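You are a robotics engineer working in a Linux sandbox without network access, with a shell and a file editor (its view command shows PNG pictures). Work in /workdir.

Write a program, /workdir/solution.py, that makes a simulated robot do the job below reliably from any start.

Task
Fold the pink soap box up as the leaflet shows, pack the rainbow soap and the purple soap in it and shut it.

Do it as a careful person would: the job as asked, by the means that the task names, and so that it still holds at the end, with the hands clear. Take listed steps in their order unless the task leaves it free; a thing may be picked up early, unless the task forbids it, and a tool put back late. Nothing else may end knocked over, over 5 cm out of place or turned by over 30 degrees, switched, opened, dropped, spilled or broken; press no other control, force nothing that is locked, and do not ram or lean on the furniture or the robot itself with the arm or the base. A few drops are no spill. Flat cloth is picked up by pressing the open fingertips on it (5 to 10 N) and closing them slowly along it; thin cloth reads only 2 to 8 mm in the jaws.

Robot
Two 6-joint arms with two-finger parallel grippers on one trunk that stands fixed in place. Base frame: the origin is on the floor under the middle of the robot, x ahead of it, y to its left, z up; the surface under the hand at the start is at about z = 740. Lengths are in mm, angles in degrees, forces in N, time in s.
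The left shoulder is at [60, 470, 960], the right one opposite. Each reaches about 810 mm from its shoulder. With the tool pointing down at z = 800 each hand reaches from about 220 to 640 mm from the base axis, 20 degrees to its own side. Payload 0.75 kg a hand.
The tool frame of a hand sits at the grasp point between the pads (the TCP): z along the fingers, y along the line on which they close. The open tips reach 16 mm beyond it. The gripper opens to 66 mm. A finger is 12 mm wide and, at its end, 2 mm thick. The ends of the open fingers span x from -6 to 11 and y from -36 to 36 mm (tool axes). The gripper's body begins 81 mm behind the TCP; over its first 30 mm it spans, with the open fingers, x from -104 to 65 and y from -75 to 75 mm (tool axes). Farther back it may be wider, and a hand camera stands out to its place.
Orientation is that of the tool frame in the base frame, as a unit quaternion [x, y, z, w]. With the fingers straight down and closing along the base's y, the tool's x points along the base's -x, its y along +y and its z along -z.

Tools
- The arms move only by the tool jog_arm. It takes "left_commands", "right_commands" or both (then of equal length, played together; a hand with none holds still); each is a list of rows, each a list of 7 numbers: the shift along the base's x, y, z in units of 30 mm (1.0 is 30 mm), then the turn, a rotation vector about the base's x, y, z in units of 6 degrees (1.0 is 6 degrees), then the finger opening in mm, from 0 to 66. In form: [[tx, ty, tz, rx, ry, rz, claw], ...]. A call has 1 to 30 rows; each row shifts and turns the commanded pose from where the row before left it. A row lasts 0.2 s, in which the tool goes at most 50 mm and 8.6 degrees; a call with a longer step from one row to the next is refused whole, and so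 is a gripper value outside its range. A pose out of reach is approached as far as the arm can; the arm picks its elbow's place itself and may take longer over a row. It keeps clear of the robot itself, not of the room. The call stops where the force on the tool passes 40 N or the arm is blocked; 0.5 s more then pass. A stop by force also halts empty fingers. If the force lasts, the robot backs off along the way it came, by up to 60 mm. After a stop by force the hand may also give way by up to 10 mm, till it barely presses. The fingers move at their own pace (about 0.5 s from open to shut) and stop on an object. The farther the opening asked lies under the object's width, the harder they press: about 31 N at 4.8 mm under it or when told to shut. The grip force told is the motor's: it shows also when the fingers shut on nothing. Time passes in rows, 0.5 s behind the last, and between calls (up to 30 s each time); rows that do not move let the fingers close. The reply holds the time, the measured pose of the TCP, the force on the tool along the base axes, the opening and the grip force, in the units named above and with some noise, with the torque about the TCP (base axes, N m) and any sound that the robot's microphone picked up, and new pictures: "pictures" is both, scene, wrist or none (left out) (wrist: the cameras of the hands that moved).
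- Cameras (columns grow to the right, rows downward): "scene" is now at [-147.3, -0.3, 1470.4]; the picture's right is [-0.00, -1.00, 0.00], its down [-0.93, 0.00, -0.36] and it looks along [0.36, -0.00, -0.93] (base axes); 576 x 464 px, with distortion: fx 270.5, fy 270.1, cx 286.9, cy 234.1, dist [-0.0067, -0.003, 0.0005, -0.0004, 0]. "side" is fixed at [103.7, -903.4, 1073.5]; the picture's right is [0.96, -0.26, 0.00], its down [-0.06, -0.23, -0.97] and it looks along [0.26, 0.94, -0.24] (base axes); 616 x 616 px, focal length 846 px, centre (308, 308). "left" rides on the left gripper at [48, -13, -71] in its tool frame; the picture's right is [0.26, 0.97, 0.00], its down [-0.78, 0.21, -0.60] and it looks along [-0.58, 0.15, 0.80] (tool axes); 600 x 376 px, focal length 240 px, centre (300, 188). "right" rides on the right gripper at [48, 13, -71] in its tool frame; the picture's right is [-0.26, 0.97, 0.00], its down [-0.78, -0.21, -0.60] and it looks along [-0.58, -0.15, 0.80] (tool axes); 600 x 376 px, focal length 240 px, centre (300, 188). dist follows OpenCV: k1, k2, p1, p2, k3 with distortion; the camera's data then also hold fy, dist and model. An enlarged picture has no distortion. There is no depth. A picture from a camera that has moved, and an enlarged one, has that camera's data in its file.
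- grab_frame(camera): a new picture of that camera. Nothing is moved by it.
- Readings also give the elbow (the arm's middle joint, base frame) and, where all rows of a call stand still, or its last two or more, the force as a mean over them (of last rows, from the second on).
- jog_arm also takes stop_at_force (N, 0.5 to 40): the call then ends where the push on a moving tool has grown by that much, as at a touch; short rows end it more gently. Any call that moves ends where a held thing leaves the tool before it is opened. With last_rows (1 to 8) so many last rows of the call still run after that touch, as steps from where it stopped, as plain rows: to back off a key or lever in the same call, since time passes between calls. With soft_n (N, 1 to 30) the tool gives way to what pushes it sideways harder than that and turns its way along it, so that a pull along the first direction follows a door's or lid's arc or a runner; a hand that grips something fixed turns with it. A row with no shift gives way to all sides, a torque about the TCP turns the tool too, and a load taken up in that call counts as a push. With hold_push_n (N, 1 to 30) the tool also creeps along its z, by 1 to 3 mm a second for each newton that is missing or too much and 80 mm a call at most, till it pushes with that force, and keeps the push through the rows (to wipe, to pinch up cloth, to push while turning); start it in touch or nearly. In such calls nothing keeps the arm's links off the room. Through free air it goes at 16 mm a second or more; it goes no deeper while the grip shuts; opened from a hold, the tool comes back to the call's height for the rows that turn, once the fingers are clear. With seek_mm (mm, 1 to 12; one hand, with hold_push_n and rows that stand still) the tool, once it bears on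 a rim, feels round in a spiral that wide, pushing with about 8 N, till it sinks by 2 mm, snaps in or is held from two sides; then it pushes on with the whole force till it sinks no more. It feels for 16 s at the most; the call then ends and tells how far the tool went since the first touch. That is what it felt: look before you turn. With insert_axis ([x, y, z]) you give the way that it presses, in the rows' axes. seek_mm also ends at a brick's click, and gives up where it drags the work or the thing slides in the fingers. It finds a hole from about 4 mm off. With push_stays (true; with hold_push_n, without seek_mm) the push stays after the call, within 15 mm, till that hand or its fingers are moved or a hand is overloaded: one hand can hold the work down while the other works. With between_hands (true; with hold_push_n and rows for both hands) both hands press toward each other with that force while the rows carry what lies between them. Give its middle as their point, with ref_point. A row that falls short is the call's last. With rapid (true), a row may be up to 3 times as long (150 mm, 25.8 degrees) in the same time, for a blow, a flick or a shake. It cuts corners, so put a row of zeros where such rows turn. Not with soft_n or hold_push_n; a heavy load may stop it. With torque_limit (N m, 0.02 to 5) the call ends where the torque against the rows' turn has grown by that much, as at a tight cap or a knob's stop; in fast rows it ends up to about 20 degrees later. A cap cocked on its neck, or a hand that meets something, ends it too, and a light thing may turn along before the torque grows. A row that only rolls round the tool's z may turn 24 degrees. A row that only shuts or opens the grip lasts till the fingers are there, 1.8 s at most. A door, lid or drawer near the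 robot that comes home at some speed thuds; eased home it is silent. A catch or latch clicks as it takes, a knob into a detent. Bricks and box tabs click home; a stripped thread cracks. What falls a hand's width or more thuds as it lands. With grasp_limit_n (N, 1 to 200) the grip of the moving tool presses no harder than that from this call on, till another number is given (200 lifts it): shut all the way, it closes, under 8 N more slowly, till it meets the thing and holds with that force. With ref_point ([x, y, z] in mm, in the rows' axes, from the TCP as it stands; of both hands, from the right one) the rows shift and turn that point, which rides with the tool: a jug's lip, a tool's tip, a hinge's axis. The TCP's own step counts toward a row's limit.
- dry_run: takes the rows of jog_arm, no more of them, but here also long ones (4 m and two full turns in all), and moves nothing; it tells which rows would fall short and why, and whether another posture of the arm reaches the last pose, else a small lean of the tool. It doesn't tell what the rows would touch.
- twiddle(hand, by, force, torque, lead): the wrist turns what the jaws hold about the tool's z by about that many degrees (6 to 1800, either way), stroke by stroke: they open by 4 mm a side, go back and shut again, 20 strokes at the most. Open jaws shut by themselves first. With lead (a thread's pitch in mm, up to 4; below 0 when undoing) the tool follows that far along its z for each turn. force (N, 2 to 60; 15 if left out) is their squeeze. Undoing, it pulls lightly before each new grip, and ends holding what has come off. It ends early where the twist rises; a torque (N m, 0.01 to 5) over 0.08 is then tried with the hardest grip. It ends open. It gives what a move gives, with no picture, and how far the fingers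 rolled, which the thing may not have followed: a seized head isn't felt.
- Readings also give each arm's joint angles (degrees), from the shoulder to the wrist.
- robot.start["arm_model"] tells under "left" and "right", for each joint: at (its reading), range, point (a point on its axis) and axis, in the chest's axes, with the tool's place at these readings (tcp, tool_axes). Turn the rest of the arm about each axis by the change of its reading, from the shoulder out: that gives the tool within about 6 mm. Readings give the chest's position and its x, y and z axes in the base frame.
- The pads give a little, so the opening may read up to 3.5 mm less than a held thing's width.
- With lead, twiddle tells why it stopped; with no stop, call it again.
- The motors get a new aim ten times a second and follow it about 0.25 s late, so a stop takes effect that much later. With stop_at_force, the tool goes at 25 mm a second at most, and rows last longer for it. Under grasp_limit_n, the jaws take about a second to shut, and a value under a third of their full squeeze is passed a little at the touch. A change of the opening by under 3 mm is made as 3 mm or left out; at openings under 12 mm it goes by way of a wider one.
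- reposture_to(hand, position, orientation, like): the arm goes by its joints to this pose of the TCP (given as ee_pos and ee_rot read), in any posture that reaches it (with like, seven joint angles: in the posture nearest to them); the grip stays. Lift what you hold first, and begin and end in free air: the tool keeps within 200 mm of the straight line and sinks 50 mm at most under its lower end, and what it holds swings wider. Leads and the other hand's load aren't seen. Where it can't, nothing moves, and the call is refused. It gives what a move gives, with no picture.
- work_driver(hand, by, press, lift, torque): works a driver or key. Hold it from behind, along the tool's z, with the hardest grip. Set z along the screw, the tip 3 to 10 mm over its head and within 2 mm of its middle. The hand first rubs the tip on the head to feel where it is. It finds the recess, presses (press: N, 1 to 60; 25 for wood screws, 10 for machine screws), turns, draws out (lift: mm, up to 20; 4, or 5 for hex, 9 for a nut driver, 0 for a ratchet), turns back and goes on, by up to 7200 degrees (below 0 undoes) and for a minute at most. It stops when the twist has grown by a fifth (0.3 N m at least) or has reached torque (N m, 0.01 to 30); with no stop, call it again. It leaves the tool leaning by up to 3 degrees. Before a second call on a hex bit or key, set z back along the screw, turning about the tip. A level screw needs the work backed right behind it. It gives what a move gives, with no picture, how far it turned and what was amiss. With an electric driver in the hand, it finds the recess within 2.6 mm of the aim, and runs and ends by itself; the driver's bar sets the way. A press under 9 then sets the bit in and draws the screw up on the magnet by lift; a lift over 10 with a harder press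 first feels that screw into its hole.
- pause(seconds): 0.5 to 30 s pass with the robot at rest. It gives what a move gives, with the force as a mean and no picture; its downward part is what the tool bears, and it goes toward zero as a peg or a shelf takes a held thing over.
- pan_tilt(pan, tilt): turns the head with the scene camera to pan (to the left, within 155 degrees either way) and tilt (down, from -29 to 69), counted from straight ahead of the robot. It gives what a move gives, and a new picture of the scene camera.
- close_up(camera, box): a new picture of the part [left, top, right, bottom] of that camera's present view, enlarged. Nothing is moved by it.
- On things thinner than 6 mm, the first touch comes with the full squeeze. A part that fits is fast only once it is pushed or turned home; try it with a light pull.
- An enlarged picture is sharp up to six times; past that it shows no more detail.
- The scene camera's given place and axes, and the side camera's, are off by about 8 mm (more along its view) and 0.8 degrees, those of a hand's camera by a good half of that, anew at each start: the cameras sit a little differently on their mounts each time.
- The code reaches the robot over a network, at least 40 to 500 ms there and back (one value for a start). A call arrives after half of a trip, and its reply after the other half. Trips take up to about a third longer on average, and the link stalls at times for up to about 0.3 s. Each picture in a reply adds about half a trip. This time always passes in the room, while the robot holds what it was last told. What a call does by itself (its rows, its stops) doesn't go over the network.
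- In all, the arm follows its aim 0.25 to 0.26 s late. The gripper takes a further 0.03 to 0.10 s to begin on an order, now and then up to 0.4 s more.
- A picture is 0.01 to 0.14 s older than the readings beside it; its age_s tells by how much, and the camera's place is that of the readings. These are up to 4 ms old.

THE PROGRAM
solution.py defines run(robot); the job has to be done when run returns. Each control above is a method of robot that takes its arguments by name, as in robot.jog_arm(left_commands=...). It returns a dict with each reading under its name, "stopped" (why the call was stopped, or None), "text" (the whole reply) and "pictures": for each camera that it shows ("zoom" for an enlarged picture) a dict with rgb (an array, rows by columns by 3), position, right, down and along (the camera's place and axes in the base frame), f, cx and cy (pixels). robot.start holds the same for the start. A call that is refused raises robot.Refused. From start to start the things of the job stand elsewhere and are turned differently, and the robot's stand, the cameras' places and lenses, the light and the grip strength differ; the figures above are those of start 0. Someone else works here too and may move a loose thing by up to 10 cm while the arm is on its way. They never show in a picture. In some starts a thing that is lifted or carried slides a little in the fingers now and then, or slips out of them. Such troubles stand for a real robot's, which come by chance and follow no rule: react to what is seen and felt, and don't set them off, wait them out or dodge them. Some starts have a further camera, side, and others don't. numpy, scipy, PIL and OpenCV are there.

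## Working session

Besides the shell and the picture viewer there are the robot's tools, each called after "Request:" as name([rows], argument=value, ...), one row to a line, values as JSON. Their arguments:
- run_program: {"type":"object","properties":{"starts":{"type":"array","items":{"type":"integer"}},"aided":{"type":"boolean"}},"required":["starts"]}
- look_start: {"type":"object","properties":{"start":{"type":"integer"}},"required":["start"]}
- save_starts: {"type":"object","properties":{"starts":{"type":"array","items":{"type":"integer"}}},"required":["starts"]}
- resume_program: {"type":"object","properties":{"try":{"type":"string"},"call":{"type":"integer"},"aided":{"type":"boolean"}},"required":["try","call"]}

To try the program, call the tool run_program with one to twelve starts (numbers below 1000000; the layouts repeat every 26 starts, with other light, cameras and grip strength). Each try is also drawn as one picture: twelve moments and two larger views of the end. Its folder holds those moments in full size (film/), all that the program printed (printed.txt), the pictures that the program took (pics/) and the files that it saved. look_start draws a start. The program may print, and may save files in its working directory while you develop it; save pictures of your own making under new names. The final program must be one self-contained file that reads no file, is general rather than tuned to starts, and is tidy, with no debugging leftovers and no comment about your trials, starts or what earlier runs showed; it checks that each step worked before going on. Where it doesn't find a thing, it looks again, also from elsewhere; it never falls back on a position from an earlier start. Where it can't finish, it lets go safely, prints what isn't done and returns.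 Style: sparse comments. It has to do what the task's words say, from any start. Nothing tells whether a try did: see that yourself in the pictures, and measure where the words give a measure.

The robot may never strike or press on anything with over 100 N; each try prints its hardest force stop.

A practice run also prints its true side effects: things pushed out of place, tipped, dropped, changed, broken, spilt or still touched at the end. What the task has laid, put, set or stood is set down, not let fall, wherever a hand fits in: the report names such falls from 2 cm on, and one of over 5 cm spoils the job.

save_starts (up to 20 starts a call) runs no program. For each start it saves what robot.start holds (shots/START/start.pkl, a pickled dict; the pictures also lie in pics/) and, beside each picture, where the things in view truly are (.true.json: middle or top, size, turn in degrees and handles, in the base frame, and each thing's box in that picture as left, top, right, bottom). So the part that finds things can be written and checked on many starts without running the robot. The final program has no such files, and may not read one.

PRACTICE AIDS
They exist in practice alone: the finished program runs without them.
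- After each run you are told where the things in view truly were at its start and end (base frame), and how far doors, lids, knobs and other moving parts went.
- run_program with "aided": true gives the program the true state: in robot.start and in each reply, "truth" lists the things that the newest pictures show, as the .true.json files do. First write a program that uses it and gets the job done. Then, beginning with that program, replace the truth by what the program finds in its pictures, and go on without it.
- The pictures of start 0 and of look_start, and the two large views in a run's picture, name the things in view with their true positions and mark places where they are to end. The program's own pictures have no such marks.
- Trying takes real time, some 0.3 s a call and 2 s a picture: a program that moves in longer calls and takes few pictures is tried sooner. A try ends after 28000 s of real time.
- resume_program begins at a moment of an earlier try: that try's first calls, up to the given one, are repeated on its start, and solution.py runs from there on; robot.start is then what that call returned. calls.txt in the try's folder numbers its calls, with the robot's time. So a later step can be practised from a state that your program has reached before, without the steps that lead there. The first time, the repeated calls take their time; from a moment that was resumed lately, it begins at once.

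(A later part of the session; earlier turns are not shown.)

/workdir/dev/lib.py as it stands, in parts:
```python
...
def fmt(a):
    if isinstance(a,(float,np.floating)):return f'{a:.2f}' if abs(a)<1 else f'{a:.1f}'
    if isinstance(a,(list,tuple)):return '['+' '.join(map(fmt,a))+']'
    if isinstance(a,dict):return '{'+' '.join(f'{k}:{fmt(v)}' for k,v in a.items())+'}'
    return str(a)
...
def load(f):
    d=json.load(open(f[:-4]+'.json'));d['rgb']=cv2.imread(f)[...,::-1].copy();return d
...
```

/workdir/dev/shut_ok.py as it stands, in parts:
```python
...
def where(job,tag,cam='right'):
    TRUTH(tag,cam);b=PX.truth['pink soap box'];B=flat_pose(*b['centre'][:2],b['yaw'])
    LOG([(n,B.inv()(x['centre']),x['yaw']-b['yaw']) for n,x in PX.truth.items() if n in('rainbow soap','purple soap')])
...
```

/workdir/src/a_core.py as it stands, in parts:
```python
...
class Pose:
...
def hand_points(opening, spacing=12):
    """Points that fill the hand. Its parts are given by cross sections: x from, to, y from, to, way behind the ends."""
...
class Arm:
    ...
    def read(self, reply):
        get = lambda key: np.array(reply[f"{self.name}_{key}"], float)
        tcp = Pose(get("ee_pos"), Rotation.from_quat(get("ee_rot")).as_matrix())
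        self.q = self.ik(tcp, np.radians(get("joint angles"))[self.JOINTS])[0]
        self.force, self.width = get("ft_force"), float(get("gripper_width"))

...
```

```bash
cd /workdir && python3 -c "
import pickle,re
D=pickle.load(open('runs/074_start0/dry.pkl','rb'))
print(len(D))
for d in D[:8]:
    print(d[0],round(d[1]),d[2],d[3],len(d[4]),d[4][-1][0].round()); print('   ',d[5][:700].replace('\n',' | '))
"; cat dev/lib.py
```

```text
299
left -61 29 90 24 [184. -82. 743.]
    left hand would fall short: row 14, 15, 16, 17, 18, 19, 20, 21, 22, 23, 24 (row 14: the arm would meet the robot's body; short by 6.0 mm and 0.0 degrees; no clear posture reaches the last pose from here)
right 95 12 -90 26 [ 184. -173.  830.]
    every row is in reach
left -79 36 -90 22 [184. 321. 743.]
    left hand would fall short: row 17, 18, 19, 20, 21, 22 (row 17: the arm would meet the robot's body; short by 4.0 mm and 0.0 degrees; no clear posture reaches the last pose from here)
left -79 45 180 23 [184. 288. 743.]
    left hand would fall short: row 17, 18, 19, 20, 21, 22, 23 (row 17: the arm would meet the robot's body; short by 13.0 mm and 0.0 degrees; no clear posture reaches the last pose from here)
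left -70 45 -90 23 [184. 210. 780.]
    left hand would fall short: row 19, 20, 21, 22, 23 (row 19: the arm would meet the robot's body; short by 4.0 mm and 0.0 degrees; no clear posture reaches the last pose from here)
right -34 22 -90 22 [ 184. -136.  780.]
    right hand would fall short: row 16, 17, 18, 19, 20, 21, 22 (row 16: the arm would meet the robot's body; short by 13.0 mm and 0.0 degrees; no clear posture reaches the last pose from here)
left 1 29 90 21 [184. 300. 743.]
    left hand would fall short: row 12, 13, 14, 15, 16, 17, 18, 19, 20, 21 (row 12: the arm would meet the robot's body; short by 7.0 mm and 0.0 degrees; no clear posture reaches the last pose from here)
right 8 45 -90 22 [184. -45. 780.]
    right hand would fall short: row 12, 13, 14, 15, 16, 17, 18, 19, 20, 21, 22 (row 12: the arm would meet the robot's body; short by 8.0 mm and 0.0 degrees; no clear posture reaches the last pose from here)
import glob,pickle,json,time,sys
exec(''.join(open(f).read() for f in sorted(glob.glob('/workdir/src/*.py'))))
np.set_printoptions(precision=1,suppress=True,linewidth=200)
def fmt(a):
    if isinstance(a,(float,np.floating)):return f'{a:.2f}' if abs(a)<1 else f'{a:.1f}'
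    if isinstance(a,(list,tuple)):return '['+' '.join(map(fmt,a))+']'
    if isinstance(a,dict):return '{'+' '.join(f'{k}:{fmt(v)}' for k,v in a.items())+'}'
    return str(a)
QUIET=False
def LOG(*a):
    if not QUIET:print(' '.join(map(fmt,a)))
def TRUTH(*a):pass
def load(f):
    d=json.load(open(f[:-4]+'.json'));d['rgb']=cv2.imread(f)[...,::-1].copy();return d
def truth(s):
    T={}
    for f in glob.glob(f'/workdir/shots/{s}/pics/*.true.json'):
        d=json.load(open(f))
        for x in (d['things'] if isinstance(d,dict) else d): T[x['name']]=x
    return T
class FakeRobot:
    def __init__(s,n=9):s.start=pickle.load(open(f'/workdir/shots/{n}/start.pkl','rb'))
def balanced(pic):
    return View(pic,View(pic).grey_at([(x, y, TABLE) for x in range(260, 560, 10) for y in range(-300, 560, 10)]))
def restore(f):
    import zlib
    h=open('/workdir/dev/harness.py').read();exec(h[h.index('def enc'):h.index('def CHECK')],globals())
    n,arms,state,cams,room,grey,seen=pickle.loads(zlib.decompress(open(f,'rb').read()))
    job=Job(FakeRobot());job.rig.room,job.rig.grey=dec(room),grey;job.__dict__.update(dec(state))
    for a,d in zip(job.rig.arms,arms):a.__dict__.update(dec(d))
    return job
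_P={}
def kept(run,n):
    h=open('/workdir/dev/harness.py').read();exec(h[h.index('def enc'):h.index('def CHECK')],globals())
    pose,box,angles,grey,*more=pickle.load(open(f'/workdir/runs/{run}/o{n:04d}.pkl','rb'))
    if run not in _P:_P[run]={f:cv2.resize(cv2.imread(f),(60,38),interpolation=3).astype(float) for f in glob.glob(f'/workdir/runs/{run}/pics/*t.png')}
    o=cv2.resize(cv2.imread(f'/workdir/runs/{run}/o{n:04d}.jpg'),(60,38),interpolation=3)
    f=min(_P[run],key=lambda f:np.abs(_P[run][f]-o).mean())
    v=View(load(f),grey[f[:-4].split('_')[-1]]);v.pose=dec(pose);v.more=[dec(m) for m in more[:2]];nm=f[:-4].split('_')[-1]
    if len(more)>2: p,R,w=more[2][nm];hand=Pose(p,R)
    else:
        s=-1 if nm=='left' else 1;R=np.array([[0.26*-s,.97,0],[-.78,.21*-s,-.6],[-.58,.15*-s,.8]]).T
        hand,w=v.pose*Pose([48,13*s,-71],Rotation.from_matrix(R).as_matrix()).inv()*Pose(TIP),32
    v.hide_fingers(hand,w)
    return v,dec(box),angles
```

```bash
cd /workdir && cat > dev/t8.py <<'E'
exec(open('/workdir/dev/lib.py').read())
import re
D=pickle.load(open('/workdir/runs/074_start0/dry.pkl','rb'))
rows=[]
for name,h,l,r,way,text in D:
    m=re.search(r'row (\d+): ([^;]*); short by ([\d.]+) mm and ([\d.]+)',text)
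    if not m:
        rows.append((name,h,l,r,way[-1][0],way[-1][1],'none',0)); continue
    k=int(m[1])-1
    if k<len(way)-19 or 'body' not in m[2]:
        rows.append((name,h,l,r,way[k][0],way[k][1],m[2] if k>=len(way)-19 else 'early',float(m[3]))); continue
    p=way[k][0]+(float(m[3]),0,0)
    rows.append((name,h,l,r,p,way[k][1],'body',float(m[3])))
from collections import Counter
print(Counter(r[6] for r in rows))
H=hand_points(0,8)
pickle.dump(rows,open('/workdir/dev/dryrows.pkl','wb'))
out=[]
for name,h,l,r,p,R,why,s in rows:
    if why!='body':continue
    P=Pose(p,R)(H)
    c=np.where(P[:,2]>752,np.maximum(P[:,0]-172,P[:,2]-830),np.inf)
    i=c.argmin()
    out.append((c[i],name,h,l,r,p,H[i],P[i]))
out.sort(key=lambda o:-o[0])
print(np.percentile([o[0] for o in out],[0,10,25,50,75,90,100]))
for o in out[:25]+out[-12:]:print(fmt(list(o)))
E
python3 dev/t8.py
```

```text
Counter({'body': 283, 'joint 6 at its end (1 is at the shoulder)': 8, 'none': 5, 'joint 2 at its end (1 is at the shoulder)': 3})
[-12.9  -4.9  -1.4   2.   10.9  23.6  32. ]
[32.0 right 111.5 45 0 [213.  -45.3 830. ] [ -7.3  17.6 -35.6] [204.  -70.4 860.3]]
[31.5 left 4.4 29 90 [244.  336.7 830. ] [ 22.2 -20.8 -42.8] [203.5 355.9 857.3]]
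[31.3 left -4.7 29 90 [244.  145.6 830. ] [-23.8 -20.8 -42.8] [203.3 125.1 857.3]]
[30.5 right 116.0 36 180 [ 212.  -336.7  830. ] [ 13.6 -11.4 -21.4] [ 202.5 -343.1  855.3]]
[30.3 left -98.2 29 0 [218.    7.7 830. ] [ 14.6 -20.8 -42.8] [202.2  43.8 860.3]]
[29.8 left -113.0 12 0 [216.  284.8 830. ] [-14.4 -11.4 -21.4] [201.8 280.4 853.9]]
[29.7 left -108.7 22 180 [214. -44. 830.] [ 13.6  11.4 -21.4] [201.7 -44.7 854.9]]
[29.7 left -4.0 12 90 [223.  271.1 830. ] [-17.5 -14.5 -28.5] [201.7 255.  854.9]]
[29.3 left -6.0 12 -90 [223.  339.2 830. ] [ 16.5  14.5 -28.5] [201.3 324.9 854.9]]
[29.2 left -99.1 12 180 [215.  223.2 830. ] [  2.9  14.5 -28.5] [201.2 228.5 858.5]]
[28.8 left -129.1 36 0 [209. 107. 830.] [-14.4 -11.4 -21.4] [200.8 114.9 855.7]]
[28.6 right 104.0 12 180 [ 234. -118.  780.] [-22. -77. -85.] [ 168.7 -174.6  858.6]]
[28.6 left -115.5 12 180 [232.  165.5 780. ] [-22.   53.9 -85. ] [200.2 224.1 858.6]]
[28.5 right 121.7 29 180 [ 211.  -326.3  830. ] [ 13.6 -11.4 -21.4] [ 200.5 -331.   855.3]]
[28.0 right 113.4 12 180 [214.   11.4 830. ] [ 13.6 -11.4 -21.4] [200.   15.1 853.7]]
[28.0 right 122.1 29 -90 [ 231.  -341.2  780. ] [-113.   25. -103.] [ 173.4 -462.1  858. ]]
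[27.8 left -23.9 29 90 [245.  165.3 830. ] [-23.8 -20.8 -42.8] [199.8 159.3 857.3]]
[27.7 right 92.4 22 180 [216.  -19.8 830. ] [-20.6 -17.6 -35.6] [199.7 -52.9 855.3]]
[27.3 left 42.6 12 180 [249.  260.8 780. ] [-113.  -25. -103.] [134.9 189.9 857.3]]
[26.4 right 9.5 12 90 [ 221.  -110.7  830. ] [ 16.5 -14.5 -28.5] [198.4 -97.8 854.9]]
[26.4 left -18.8 22 -90 [232. 220. 830.] [ 19.4  17.6 -35.6] [197.7 211.2 856.4]]
[26.4 right 19.8 22 90 [ 229.  -106.5  830. ] [ 12.7 -17.6 -35.6] [ 196.8 -104.6  856.4]]
[26.3 right 81.2 12 0 [ 216.  -334.3  830. ] [ 16.5  14.5 -28.5] [ 198.3 -353.9  854.4]]
[26.2 right -10.7 12 -90 [221.  -45.1 830. ] [ 16.5  14.5 -28.5] [198.2 -57.6 854.9]]
[24.9 left -39.3 22 -90 [226.  139.1 830. ] [ 16.5  14.5 -28.5] [196.9 141.6 851. ]]
[-8.3 left -66.1 22 -90 [244.  -26.2 743. ] [ 62.  26. -91.] [163.7   1.9 817.6]]
[-8.4 left -68.6 12 -90 [237.  209.3 743. ] [ 62.  26. -84.] [163.6 226.6 819.8]]
[-8.8 left 51.9 45 -90 [280.   90.9 780. ] [ -42.   77. -115.] [163.2   9.9 806.9]]
[-9.0 left -70.3 45 -90 [236.  209.8 780. ] [ 55.6  26.  -84. ] [157.4 264.2 821. ]]
[-10.0 right 59.4 22 90 [245.    5.6 743. ] [ 62. -26. -91.] [162.  -13.  817.6]]
[-10.2 right 68.0 12 90 [ 234.  -219.9  743. ] [ 62. -26. -84.] [ 160.4 -236.5  819.8]]
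[-10.7 left 27.2 12 0 [244.  206.5 743. ] [ 62.  26. -91.] [161.3 193.3 819.1]]
[-11.1 right 63.4 45 90 [ 260.  -164.1  743. ] [  62.  -26. -112.] [ 160.9 -223.6  803.8]]
[-11.3 left 22.9 22 0 [260. 202. 743.] [  62.   26. -105.] [160.7 188.4 817.1]]
[-12.0 right 62.1 22 90 [ 242.  -217.6  743. ] [ 62. -26. -91.] [ 160.  -240.1  817.6]]
[-12.7 left 25.3 22 0 [258.  288.3 743. ] [  62.   26. -105.] [159.3 270.5 817.1]]
[-12.9 right -26.9 22 0 [ 256.  -204.7  743. ] [  62.  -26. -105.] [ 157.9 -184.   817.1]]
```

```bash
cd /workdir && cat > dev/t9.py <<'E'
exec(open('/workdir/dev/lib.py').read())
rows=[r for r in pickle.load(open('/workdir/dev/dryrows.pkl','rb')) if r[6]=='body']
P=np.array([r[4] for r in rows]);R=np.array([r[5] for r in rows])
def sd(W,X,Z):
    dx,dz=W[...,0]-X,W[...,2]-Z
    return np.hypot(np.maximum(dx,0),np.maximum(dz,0))+np.minimum(np.maximum(dx,dz),0)
def model(x):
    S=x[2:].reshape(-1,4)
    W=P[:,None]+S[:,:3]@R.swapaxes(1,2)
    return (sd(W,x[0],x[1])-S[:,3]).min(1)
rng=np.random.default_rng(0)
for K in (2,3,4,5,6):
    best=None
    for t in range(30):
        S=np.c_[rng.normal(0,25,K),rng.normal(0,20,K),rng.uniform(-170,0,K),rng.uniform(30,60,K)]
        f=least_squares(lambda x:np.r_[model(x),(x[0]-172)/20,(x[1]-830)/20],np.r_[172,830,S.ravel()],loss='soft_l1')
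        if best is None or f.cost<best.cost:best=f
    e=model(best.x)
    print(K,best.x[:2],np.percentile(e,[0,5,50,95,100]),e.std());print(best.x[2:].reshape(-1,4))
E
python3 dev/t9.py
```

```text
2 [257.4 884.6] [-39.5 -18.7  -0.2  14.7  23. ] 9.84331510284165
[[  -2.2   -2.2  -27.5  -29.4]
 [ -24.2   -0.7 -102.1   -4.9]]
3 [211.9 870.6] [-34.3 -18.7   0.1  11.7  29.1] 8.926139586258643
[[  -2.3   44.9 -101.5   -0.4]
 [ -91.4   -1.4 -135.5   -9.6]
 [  -1.7   -7.5  -71.3   24.6]]
4 [218.7 862.4] [-25.1 -11.3   0.   10.3  21.3] 6.333198865620474
[[  -1.5   24.1  -99.8   10.9]
 [ -84.6   -1.7 -128.6   -9. ]
 [  -4.9   -1.8  -39.3    4.3]
 [  -5.6  -38.2  -92.9   -0.6]]
5 [220.6 877.3] [-20.7  -7.9   0.1   6.8  27.1] 4.946587616659997
[[  -2.4   44.3 -100.1   -8.5]
 [ -90.7   -1.  -134.2  -17.3]
 [  -5.    -1.8  -48.7   -1.4]
 [  -4.8  -44.5  -99.6   -8.5]
 [  62.9    0.1  -94.6  -42.5]]
6 [162.2 829.2] [-14.9  -6.    0.1   5.9  24.6] 4.497973892152482
[[  -3.    39.5  -30.3   33.2]
 [ -88.4   -1.  -132.9   45.2]
 [  71.8    0.1  -95.8    7.3]
 [  -1.2  -41.5  -29.6   32.1]
 [  -4.8  -47.6  -99.1   48.5]
 [  -4.    37.9  -99.3   56.2]]
```

```bash
cd /workdir && cat > dev/t9.py <<'E'
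exec(open('/workdir/dev/lib.py').read())
rows=[r for r in pickle.load(open('/workdir/dev/dryrows.pkl','rb')) if r[6]=='body']
P=np.array([r[4] for r in rows]);R=np.array([r[5] for r in rows])
H=hand_points(0,999);print(len(H))
W=P[:,None]+H@R.swapaxes(1,2)
for X,Z in [(172,830),(175,845),(180,850),(180,860),(185,855)]:
  c=np.where(W[...,2]>752,np.maximum(W[...,0]-X,W[...,2]-Z),np.inf).min(1)
  for z in (743,780,830):
    m=P[:,2]==z;print(X,Z,z,m.sum(),np.percentile(c[m],[0,10,50,90,97,100]))
c=np.where(W[...,2]>752,np.maximum(W[...,0]-172,W[...,2]-830),np.inf)
i=c.argmin(1);c=c.min(1)
for k in np.argsort(-c*(P[:,2]==743))[:16]:print(fmt([c[k],*rows[k][:4],P[k],H[i[k]],W[k,i[k]],rows[k][7]]))
E
python3 dev/t9.py; for s in 10 3 25 6 13 16; do grep -h "REACH\| do " runs/073_start$s/log.txt | tail -2 | cut -c1-330; done
```

```text
58
172 830 743 146 [-11.1  -6.2   0.1   4.9  12.6  22.2]
172 830 780 69 [-9.  -2.2  5.8 17.7 27.9 28.6]
172 830 830 68 [ 0.7  5.7 31.3 42.7 46.2 48.7]
175 845 743 146 [-19.4 -10.2  -4.3   0.4   9.6  19.2]
175 845 780 69 [-23.6 -11.8  -1.7   9.   13.6  14.3]
175 845 830 68 [-13.3  -1.5  21.5  34.6  35.1  35.1]
180 850 743 146 [-24.4 -15.2  -9.3  -4.6   4.6  14.2]
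180 850 780 69 [-28.6 -16.8  -6.7   4.    8.6   9.3]
180 850 830 68 [-18.3  -6.5  16.5  29.6  30.1  30.1]
180 860 743 146 [-30.9 -19.  -10.   -4.7   4.6  14.2]
180 860 780 69 [-28.6 -24.8 -10.7  -2.6   1.6   9.3]
180 860 830 68 [-18.3 -12.2   7.7  21.4  25.8  27. ]
185 855 743 146 [-29.4 -20.2 -14.3  -9.6  -0.4   9.2]
185 855 780 69 [-33.6 -21.8 -11.7  -1.    3.6   4.3]
185 855 830 68 [-23.3 -11.5  11.5  24.6  25.1  25.1]
[22.2 left 19.1 45 0 [319.  170.1 743. ] [  62.   26. -112.] [194.2 154.5 778.4] 3.0]
[20.6 left 23.1 45 0 [316.  158.9 743. ] [  62.   26. -112.] [192.6 134.5 778.4] 12.0]
[15.8 right 0.03 45 180 [ 349. -296.  743.] [ -76.  -25. -152.] [ 187.8 -271.1  796.7] 9.0]
[15.5 right -9.5 45 -90 [ 326.  -224.5  743. ] [  28.   77. -115.] [ 187.5 -229.7  769.9] 10.0]
[14.0 left -29.8 45 0 [312.  -22.1 743. ] [  28.  -77. -115.] [186.  -38.7 804.5] 8.0]
[10.0 left -15.3 45 90 [324.  131.4 743. ] [ -42.  -77. -115.] [182.  126.7 769.9] 8.0]
[9.0 right 0.08 12 -90 [ 274.  -122.4  743. ] [-22.  77. -85.] [ 181.  -100.5  810.1] 6.0]
[8.6 right 34.0 12 -90 [ 270.  -274.4  743. ] [-113.   25. -103.] [ 168.8 -206.3  838.6] 14.0]
[8.6 left -69.5 12 90 [235.  121.5 743. ] [-113.  -25. -103.] [113.1 124.8 838.6] 3.0]
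[8.6 right 43.9 12 -90 [ 263.  -172.6  743. ] [-113.   25. -103.] [ 151.6 -123.   838.6] 7.0]
[8.6 left -68.9 12 90 [236. -36. 743.] [-113.  -25. -103.] [114.1 -33.9 838.6] 4.0]
[6.2 left -114.6 29 90 [251.  266.5 743. ] [-113.  -25. -103.] [178.2 378.9 821. ] 7.0]
[5.9 right -19.1 12 -90 [ 273.  -257.5  743. ] [ 22.  77. -85.] [ 177.9 -247.9  810.1] 5.0]
[5.1 right 88.6 12 0 [ 255.  -154.6  743. ] [ 22.  77. -85.] [ 177.1 -191.9  821.6] 11.0]
[5.1 right 95.3 45 90 [ 235.  -281.6  743. ] [ 62.  26. -84.] [ 177.1 -328.2  820.8] 3.0]
[4.8 left -88.2 12 0 [255.   42.2 743. ] [ 22. -77. -85.] [176.8  78.9 821.6] 11.0]
#411 REACH [right hand out of reach, approached as far as the arm can: row 3 (row 3: the arm would meet the robot's body; short by 19.0 mm and 0.0 degrees)]
#414 REACH [right hand out of reach, approached as far as the arm can: row 1 (row 1: the arm would meet the robot's body; short by 12.0 mm and 1.0 degrees)]
#306 REACH [right hand out of reach, approached as far as the arm can: row 13 (row 13: the arm would meet the robot's body; short by 8.0 mm and 0.0 degrees)]
#309 REACH [right hand out of reach, approached as far as the arm can: row 1 (row 1: the arm would meet the robot's body; short by 17.0 mm and 1.0 degrees)]
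#328 REACH [right hand out of reach, approached as far as the arm can: row 5 (row 5: the arm would meet the robot's body; short by 25.0 mm and 0.0 degrees)]
#331 REACH [right hand out of reach, approached as far as the arm can: row 1 (row 1: the arm would meet the robot's body; short by 22.0 mm and 1.0 degrees)]
#351 REACH [right hand out of reach, approached as far as the arm can: row 10 (row 10: the arm would meet the robot's body; short by 7.0 mm and 0.0 degrees)]
#354 REACH [right hand out of reach, approached as far as the arm can: row 1 (row 1: the arm would meet the robot's body; short by 14.0 mm and 2.0 degrees)]
#136 REACH [right hand out of reach, approached as far as the arm can: row 7 (row 7: the arm would meet the robot's body; short by 9.0 mm and 1.0 degrees)]
#139 REACH [right hand out of reach, approached as far as the arm can: row 5 (row 5: the arm would meet the robot's body; short by 7.0 mm and 0.0 degrees)]
#128 REACH [right hand out of reach, approached as far as the arm can: row 8 (row 8: the arm would meet the robot's body; short by 11.0 mm and 1.0 degrees)]
#131 REACH [right hand out of reach, approached as far as the arm can: row 1 (row 1: the arm would meet the robot's body; short by 12.0 mm and 0.0 degrees)]
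```

```bash
cd /workdir && for s in 10 0; do echo "== $s"; awk '/do front wall/{f=1} f' runs/073_start$s/log.txt | head -42 | cut -c1-210; done
```

```text
== 10
#152 do front wall [401.3  81.2 160.1] 0.01 left [[-90 [0.0 47.0 -60.0 36.0 0.60]] [-90 [0.0 68.0 -60.0 36.0 0.60]]]
#155 locate left [[76 0.86] [74 0.86]] [-0.2 -0.8 -1. ] {} |  err [-1.9  2.4 -0.3]
#158 locate left [[81 1.00] [82 1.00]] [ 0.   0.3 -0.9] {} |  err [-1.9  2.7 -0.5]
#161 pressed [-3.1  0. ] | 
#169 pried [-13.5  33.8] 35.1 |  {IW:13.3 WT:17.8 FW:14.4}
#174 raised {BW:1.1 IW:8.7 WT:14.3 FW:13.1}
#180 [-6 58 20] [-6.  58.9] |  {IW:6.5 WT:32.6 FW:79.1 LFE:86.5}
#183 [-16 53 18] [-16.3  53.7] |  {WT:34.5 FW:91.9 LFE:97.4 RFE:98.7}
#185 [-20 47 15] [-20.9  48.7] |  {IW:7.9 WT:46.6 FW:94.5 LFE:113 RFE:118 RS:78.8}
#188 [-13 42 14] [-20.   45.8] |  {IW:12.4 WT:58.4 FW:91.1 LFE:104 RFE:102}
#191 [-4 39 14] [13.9 30.7] |  {IW:7.4 WT:111 FW:28.0 LFE:79.8 RFE:79.9 LS:86.1 RS:86.0}
#195 locate left [[105 1.00] [109 1.00]] [-0.5 -2.4 -0.1] {front wall:52.7 wall top:61.2} |  {IW:2.9 WT:62.8 FW:51.9 LS:79.6 RS:79.8 LFE:81.0 RFE:81.1} err [-2.4  1.3 -0.4]
#195 == curled t 468 real 684
#200 [[57 37] [29 58]] -0.49 0.52 0.90 [1.1 0] |  {BW:0.10}
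#202 [[42 36] [14 57]] -0.58 0.54 0.90 [0.09 0] | 
#205 [[28 33] [0 55]] -0.90 -0.46 0.29 [1.2 1] |  {WT:71.9 FW:59.5}
#207 [[16 29] [-12 51]] 0.78 0.07 0.29 [1.0 0] |  {WT:76.3 FW:69.1 LFE:83.7 RFE:83.7 LS:78.5}
#211 [[7 24] [-21 44]] 0.47 1.5 0.19 [3.2 2] |  {WT:79.5 IW:7.3 FW:79.2 LFE:98.9 RFE:98.5 LS:80.3}
#215 [[5 22] [-23 37]] -1.5 -0.93 1.4 [9.4 2] |  {WT:91.2 IW:9.6 FW:84.3 LFE:110 RFE:110 LS:90.1 RS:90.1}
#219 [[3 20] [-23 30]] 0.15 4.5 1.3 [17.5 2] |  {WT:94.8 IW:12.9 FW:82.1 LFE:106 RFE:105 LS:92.5 RS:92.5}
#223 [[2 17] [-21 23]] -0.99 10.6 4.1 [24.5 2] |  {WT:92.1 IW:17.9 LFE:104 RFE:104} at [403.  76. 160.   0.]
#225 STOP stopped in row 5 (left hand): the force on the tool passed its limit at 40 N (the readings True
#226 TROUBLE stopped in row 5 (left hand): the force on the tool passed its limit at 40 N (the readings are from after the stop); the commanded pose is now the measured one |  {WT:94.0 IW:16.4 LFE:97.3 RFE:97.5
#230 LAG left [ 5.7 -5.6 10.2]
#231 LAG right [ 3.1  6.5 10.4]
#233 find_box 1.2 [405 78.0 159]
#233 soap rainbow soap 13 [ 293.2 -325.9  767. ] -22.0
#233 soap purple soap 25 [ 332.3 -236.5  767. ] 152
#233 survey {IW:6.9 WT:62.8 RFE:86.3 FW:51.8 RS:79.8 LFE:85.1} err [-2.   0.7  0.3]
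#233 do front wall [402.   77.7 159.3] 0.02 left [[-90 [0.0 47.0 -60.0 36.0 0.60]] [-90 [0.0 68.0 -60.0 36.0 0.60]]]
#235 locate left [[32 1.00] [29 1.00]] [-1.4  3.7 -0.3] {front wall:53.6 wall top:95.0} |  {LS:79.6} err [-3.4  4.3  0.2]
#236 LAG right [ 1.9 -1.6  8.8]
#238 locate left [[34 1.00] [33 1.00]] [ 1.1 -0.6  0.1] {} |  err [-2.3  3.7 -0.1]
#238 == curled t 532 real 780
#243 [[57 37] [29 58]] -0.93 -0.26 0.70 [1.3 0] | 
#245 [[42 36] [14 57]] -1.1 0.70 0.70 [2.3 0] | 
#248 [[28 33] [0 55]] -0.25 -0.73 0.09 [2.6 1] |  {WT:69.6 FW:56.2}
#250 [[16 29] [-12 51]] -0.48 -0.07 0.09 [1.7 0] |  {WT:74.8 FW:66.9}
#254 [[7 24] [-21 44]] 0.85 1.3 -0.41 [4.4 2] |  {WT:80.3 IW:12.2 FW:73.9 LFE:93.1 RFE:92.8 LS:80.7 RS:80.8}
#258 [[5 22] [-23 37]] 0.66 -0.63 0.54 [6.5 2] |  {WT:94.7 IW:13.9 FW:76.3 LFE:101 RFE:101 LS:91.0 RS:91.0}
#262 [[3 20] [-23 30]] -1.1 4.5 1.3 [14.9 2] |  {WT:92.1 IW:19.4 FW:79.6 LFE:104 RFE:104 LS:92.7 RS:92.7}
#266 [[2 17] [-21 23]] -2.5 10.6 3.9 [24.4 2] |  {WT:89.5 IW:23.5 FW:80.7}
== 0
#194 do front wall [377.5  80.6 169.3] 0.02 left [[-90 [0.0 47.0 -60.0 36.0 0.60]] [-90 [0.0 68.0 -60.0 36.0 0.60]]]
#196 locate left [[48 1.00] [52 1.00]] [ 0.  -4.1  0.6] {} |  err [-5.5  3.5  1. ]
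#199 locate left [[52 1.00] [52 1.00]] [-0.   0.3  0.6] {} |  err [-5.5  2.8  0.8]
#202 pressed [-1.5  2.8] | 
#210 pried [-14.3  35.8] 35.1 |  {IW:14.2 WT:32.2 FW:11.3}
#215 raised {IW:7.9 BW:1.4 WT:27.4 FW:9.9}
#220 [-6 58 20] [-8. 57.] |  {IW:3.1 BW:3.4 WT:21.2 FW:89.3 RFE:90.3 LFE:89.9} at [384.  72. 168.   3.]
#222 [-16 53 18] [-13.9  52.8] |  {BW:1.8 WT:27.3 FW:96.7 LFE:125 RFE:133 LS:75.6 RS:77.9} at [384.  72. 168.   1.]
#224 [-20 47 15] [-20.6  48.6] |  {IW:4.4 WT:30.8 FW:104 LFE:148 RFE:151 LS:69.7 RS:70.6}
#227 [-13 42 14] [-18.8  46.6] |  {IW:6.7 WT:45.4 FW:101 LFE:126 RFE:125 LS:65.3 RS:65.5}
#230 [-4 39 14] [-3.3 43.6] |  {IW:-0.70 WT:79.3 FW:78.7 LFE:107 RFE:107 LS:70.1 RS:70.3}
#234 locate left [[110 1.00] [108 1.00]] [ 4.5 -7.1  0.7] {front wall:52.2 wall top:46.4} |  {IW:1.5 WT:43.8 FW:56.3 RFE:87.1 RS:71.2 LFE:86.9} err [-2.  -2.2  0.1]
#234 == curled t 561 real 830
#241 [[57 37] [29 58]] -1.7 3.4 0.90 [2.0 2] |  {BW:-0.0 LS:71.0}
#244 [[42 36] [14 57]] -0.44 -0.12 0.80 [2.1 1] |  {FW:66.8}
#246 [[28 33] [0 55]] 0.39 0.64 0.29 [2.2 0] |  {WT:49.9 FW:78.9}
#248 [[16 29] [-12 51]] -0.94 0.80 0.29 [1.5 0] |  {WT:51.8 FW:93.0 LFE:108 RFE:108 LS:73.1}
#252 [[7 24] [-21 44]] 2.3 2.3 0.79 [13.9 2] |  {WT:60.5 FW:96.2 IW:9.8 LFE:120 RFE:123 LS:77.1}
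#254 STOP stopped in row 3 (left hand): the force on the tool passed its limit at 42 N (the readings True
#255 TROUBLE stopped in row 3 (left hand): the force on the tool passed its limit at 42 N (the readings are from after the stop); the commanded pose is now the measured one |  {WT:64.1 IW:5.4 FW:95.2 RFE:121} a
#259 LAG left [ 3.5 -5.5  7.2]
#260 LAG right [ 1.3  4.6 14.7]
#262 find_box 1.2 [378 75.0 168]
#262 soap rainbow soap 13 [ 346.  -255.4  767. ] -170
#262 soap purple soap 19 [ 356.4 -348.3  767. ] 4.0
#262 survey {IW:1.3 WT:43.8 RFE:87.1 FW:56.3 LFE:86.9 RS:77.4} err [-7.4  3.7 -0.2]
#262 do front wall [379.6  74.7 166.8] 0.01 left [[-90 [0.0 47.0 -60.0 36.0 0.60]] [-90 [0.0 68.0 -60.0 36.0 0.60]]]
#264 locate left [[0 0.94] [0 0.94]] [0. 0. 0.] {front wall:52.2 wall top:46.4} |  err [-7.4  3.7 -0.2]
#264 TROUBLE the box isn't where it was expected | 
#270 find_box 1.2 [378 75.0 168]
#270 soap rainbow soap 13 [ 346.  -255.4  767. ] -170
#270 soap purple soap 19 [ 356.4 -348.3  767. ] 4.0
#270 survey err [-7.3  3.7 -0.2]
#270 do front wall [379.7  74.7 166.8] 0.01 left [[-90 [0.0 47.0 -60.0 36.0 0.60]] [-90 [0.0 68.0 -60.0 36.0 0.60]]]
#272 locate left [[0 1.00] [0 1.00]] [0. 0. 0.] {front wall:52.2 wall top:46.4} |  err [-7.3  3.7 -0.2]
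#272 TROUBLE the box isn't where it was expected | 
#278 find_box 1.2 [378 75.0 168]
#278 soap rainbow soap 13 [ 346.  -255.4  767. ] -170
#278 soap purple soap 19 [ 355.6 -348.4  767. ] 4.0
#278 survey err [-7.4  3.7 -0.1]
#278 do front wall [379.6  74.7 166.9] 0.01 left [[-90 [0.0 47.0 -60.0 36.0 0.60]] [-90 [0.0 68.0 -60.0 36.0 0.60]]]
#280 locate left [[0 0.99] [0 0.99]] [0. 0. 0.] {front wall:52.2 wall top:46.4} |  err [-7.4  3.7 -0.1]
```

```bash
cd /workdir && for s in 3 25; do echo "== $s"; awk '/do front wall/{f=1} f{print} /== front/{exit}' runs/073_start$s/log.txt | head -42 | cut -c1-210; done; head -c 600 runs/073_start3/calls.txt
```

```text
== 3
#164 do front wall [399.  160.6 130.1] 0.30 left [[-90 [0.0 40.0 -90.0 36.0 0.60]] [-90 [0.0 68.0 -90.0 36.0 0.60]]]
#166 locate left [[74 1.00] [78 1.00]] [ 1.  -1.5 -0.7] {} |  err [ 5.   1.1 -0. ]
#170 locate left [[79 1.00] [78 1.00]] [-0.  -0.4 -0.8] {} |  err [ 5.   0.7 -0. ]
#173 pressed [-2.8  0.8] | 
#181 pried [-19.5  36.1] 35.1 |  {IW:12.2 WT:42.5 FW:12.7} at [393. 157. 130.   0.]
#186 raised {IW:5.4 WT:32.5 FW:11.7}
#192 [-6 58 20] [-6.3 59.2] |  {WT:34.7 FW:78.9 RFE:86.9}
#195 [-16 53 18] [-16.9  52. ] |  {IW:6.6 WT:40.2 FW:91.9 LFE:97.6 RFE:99.4 RS:80.6}
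#198 [-20 47 15] [-21.5  45.6] |  {IW:8.5 WT:58.0 FW:93.4 LFE:107 RFE:109}
#201 [-13 42 14] [-16.9  44.1] |  {IW:20.0 WT:71.6 FW:80.6 LFE:89.2 RFE:87.6 LS:81.6 RS:81.6}
#204 [-4 39 14] [ 2.2 39.1] |  {IW:10.8 WT:95.4 FW:59.7 LFE:95.1 RFE:94.8 LS:84.2 RS:84.3}
#208 locate left [[117 1.00] [119 1.00]] [-2.8 -0.7  0.5] {front wall:55.6 wall top:52.6} |  {IW:7.1 WT:54.3 FW:52.1 LS:80.0 RS:82.5 LFE:85.7 RFE:83.5} err [ 4.1  1.9 -0.2]
#208 == curled t 562 real 787
#213 [[57 37] [29 58]] -0.87 0.66 0.90 [0.59 0] | 
#215 [[42 36] [14 57]] 1.2 -0.39 0.90 [1.1 0] | 
#218 [[28 33] [0 55]] -1.8 -0.64 0.29 [1.5 1] |  {WT:64.4 FW:64.7}
#220 [[16 29] [-12 51]] 1.5 0.88 0.29 [1.0 0] |  {WT:68.1 FW:72.9 RFE:85.7}
#224 [[7 24] [-21 44]] -0.81 -0.58 -0.21 [3.4 2] |  {WT:75.6 IW:15.7 FW:82.2 LFE:96.0 RFE:90.2 LS:82.4}
#228 [[5 22] [-23 37]] 0.74 -1.4 -0.26 [5.0 2] |  {WT:92.3 IW:12.9 LFE:92.4 RFE:88.7 LS:89.3 RS:88.9}
#232 [[3 20] [-23 30]] 0.50 -0.95 0.24 [9.2 2] |  {WT:94.0 IW:26.7 FW:86.1 RFE:90.7 LS:91.1 RS:90.4}
#234 STOP stopped in row 3 (left hand): the held thing left the tool; the commanded pose is now the  True
#237 [[2 17] [-21 23]] 0.53 5.9 -1.3 [9.1 2] |  {WT:98.4 FW:87.3 IW:32.4 LFE:89.9} at [392. 155. 131.   0.]
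#241 [[2 12] [-20 16]] -1.7 -3.1 0.14 [9.8 2] |  {IW:56.5 RFE:89.4}
#245 [[2 9] [-19 11]] -0.81 1.9 2.0 [12.8 2] |  {IW:58.1}
#247 rock -9 0 10.2 25.4 0 |  {IW:55.5 WT:97.3}
#249 rock -7 0 10.2 8.4 0 |  {IW:109 FW:89.9 WT:71.3 LS:87.5 RS:87.5}
#251 rock -5 15 9.1 12.8 0 |  {IW:107 BW:-1.5 LID:1.1}
#253 TEXT [heard: click, click]
#253 rock -4 0 8.0 8.4 2 |  {IW:99.6 WT:81.1 BW:-0.0}
#256 locate left [[42 1.00] [43 1.00]] [-2.4 -2.8 -0.1] {} |  {IW:98.5} err [ 2.7  1.2 -0.3]
#257 LAG left [ 7.3 -2.   9.1]
#258 == front_wall t 630 real 890
== 25
#173 do front wall [398.9  76.7 159.3] 0.02 left [[-90 [0.0 47.0 -60.0 36.0 0.60]] [-90 [0.0 68.0 -60.0 36.0 0.60]]]
#175 locate left [[64 1.00] [66 1.00]] [ 2.2 -0.8 -1.1] {} |  err [ 2.1 -0.1 -0.6]
#178 locate left [[78 1.00] [75 1.00]] [ 0.2  1.2 -1.4] {} |  err [ 1.3  0.1 -0.5]
#181 pressed [-2.3 -0.2] | 
#189 pried [-14.7  35.2] 35.1 |  {IW:13.8 WT:29.6 FW:12.7}
#194 raised {IW:6.5 BW:2.2 WT:23.6} at [400.  76. 159.   2.]
#202 [-6 58 20] [-5.7 57.6] |  {IW:4.3 BW:1.1 WT:20.4 FW:85.9 LFE:88.6 RFE:88.4} at [400.  76. 159.   0.]
#204 [-16 53 18] [-16.2  54.1] |  {IW:6.6 WT:28.5 FW:93.5 LFE:114 RFE:107 LS:80.7}
#207 [-20 47 15] [-23.7  48.7] |  {IW:9.0 WT:48.6 FW:96.3 LFE:121 RFE:126 LS:74.9 RS:76.8}
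#210 [-13 42 14] [-15.8  45.8] |  {WT:56.2 FW:91.3 LFE:107 RFE:103}
#213 [-4 39 14] [-7.7 44.1] |  {WT:70.2 FW:78.5 LFE:93.0 RFE:86.5 LS:76.8 RS:79.8}
#217 locate left [[113 1.00] [113 1.00]] [ 2.3 -3.6 -0.9] {front wall:53.5 wall top:58.5} |  {IW:1.5 WT:59.1 FW:53.6 LS:81.5 LFE:81.9 RFE:81.4} err [ 3.6 -1.5 -0. ]
#217 == curled t 580 real 851
#222 [[57 37] [29 58]] -0.13 -1.4 1.0 [1.6 0] |  {BW:0.10}
#224 [[42 36] [14 57]] -1.2 0.92 1.0 [0.76 0] | 
#226 [[28 33] [0 55]] 1.9 -0.41 0.39 [1.2 0] |  {WT:70.1 FW:59.9}
#228 [[16 29] [-12 51]] -1.1 0.75 0.39 [1.0 0] |  {WT:71.8 FW:75.2 LFE:85.9 RFE:85.6 LS:80.3}
#232 [[7 24] [-21 44]] 0.61 1.4 -0.51 [3.4 2] |  {WT:77.3 IW:7.6 FW:82.1 LFE:96.0 RFE:98.1 LS:82.0 RS:81.4}
#236 [[5 22] [-23 37]] 2.8 0.19 -0.26 [6.2 2] |  {WT:94.9 FW:79.9 LFE:93.2 RFE:95.5 LS:89.3 RS:89.4}
#240 [[3 20] [-23 30]] -0.12 2.4 1.1 [14.0 2] |  {WT:93.9 IW:18.2 FW:84.0 LFE:98.3 RFE:98.9 LS:92.3 RS:92.3}
#242 STOP stopped in row 3 (left hand): the held thing left the tool; the commanded pose is now the  True
#245 [[2 17] [-21 23]] -0.42 2.0 -0.37 [3.4 2] |  {WT:97.2 FW:87.7 IW:47.2 BW:4.0 LFE:89.3 RFE:89.3 LS:89.9 RS:89.9} at [400.  76. 159.   4.]
#249 [[2 12] [-20 16]] -0.21 3.0 0.44 [11.2 2] |  {BW:0.0} at [400.  76. 159.   0.]
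#251 STOP stopped in row 2 (left hand): the held thing left the tool; the commanded pose is now the  True
#252 STOP stopped in row 2 (left hand): the held thing left the tool; the commanded pose is now the  True
#254 [[2 9] [-19 11]] -0.74 5.4 0.60 [6.0 2] |  {IW:52.6} at [403.  75. 158.   0.]
#256 rock -9 0 8.8 22.8 0 |  {IW:57.5}
#258 rock -7 0 9.0 8.4 0 |  {IW:109 FW:89.9 WT:71.4 LS:87.5 RS:87.5}
#260 rock -5 15 8.2 11.2 0 |  {WT:68.8 BW:-8.4 LID:4.2} at [402.  77. 159.   3.]
#262 TEXT [heard: click, click]
#262 rock -4 0 7.6 8.4 2 |  {IW:99.6 WT:81.1 BW:0.0 LID:0.80} at [402.  77. 159.   0.]
#265 locate left [[39 0.99] [39 0.99]] [-1.3  0.3 -0.1] {} |  {IW:98.3} err [-0.8 -1.2 -0.1] at [403.  75. 159.   0.]
#266 LAG left [ 8.3 -6.1 12.4]
#267 == front_wall t 652 real 967
1 2.5 s jog_arm
2 5.1 s jog_arm
3 6.4 s pan_tilt
4 6.8 s close_up
5 14.3 s jog_arm
6 14.6 s grab_frame
7 15.0 s grab_frame
8 18.6 s jog_arm
9 19.0 s grab_frame
10 23.3 s jog_arm
11 23.6 s grab_frame
12 27.2 s jog_arm
13 27.5 s grab_frame
14 31.9 s jog_arm
15 32.2 s grab_frame
16 36.5 s jog_arm
17 36.8 s grab_frame
18 44.2 s jog_arm
19 50.2 s jog_arm
20 50.5 s grab_frame
21 57.9 s jog_arm
22 61.8 s jog_arm
23 62.0 s grab_frame
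24 65.2 s jog_arm
25 70.2 s jog_arm
26 70.5 s grab_frame
27 70.9 s grab_frame
28 74.4 s jog_arm
29 74.6 s grab_frame
30 79.1 s jog_arm
31 79.3 s grab_frame
32 82.9 s jog_
```

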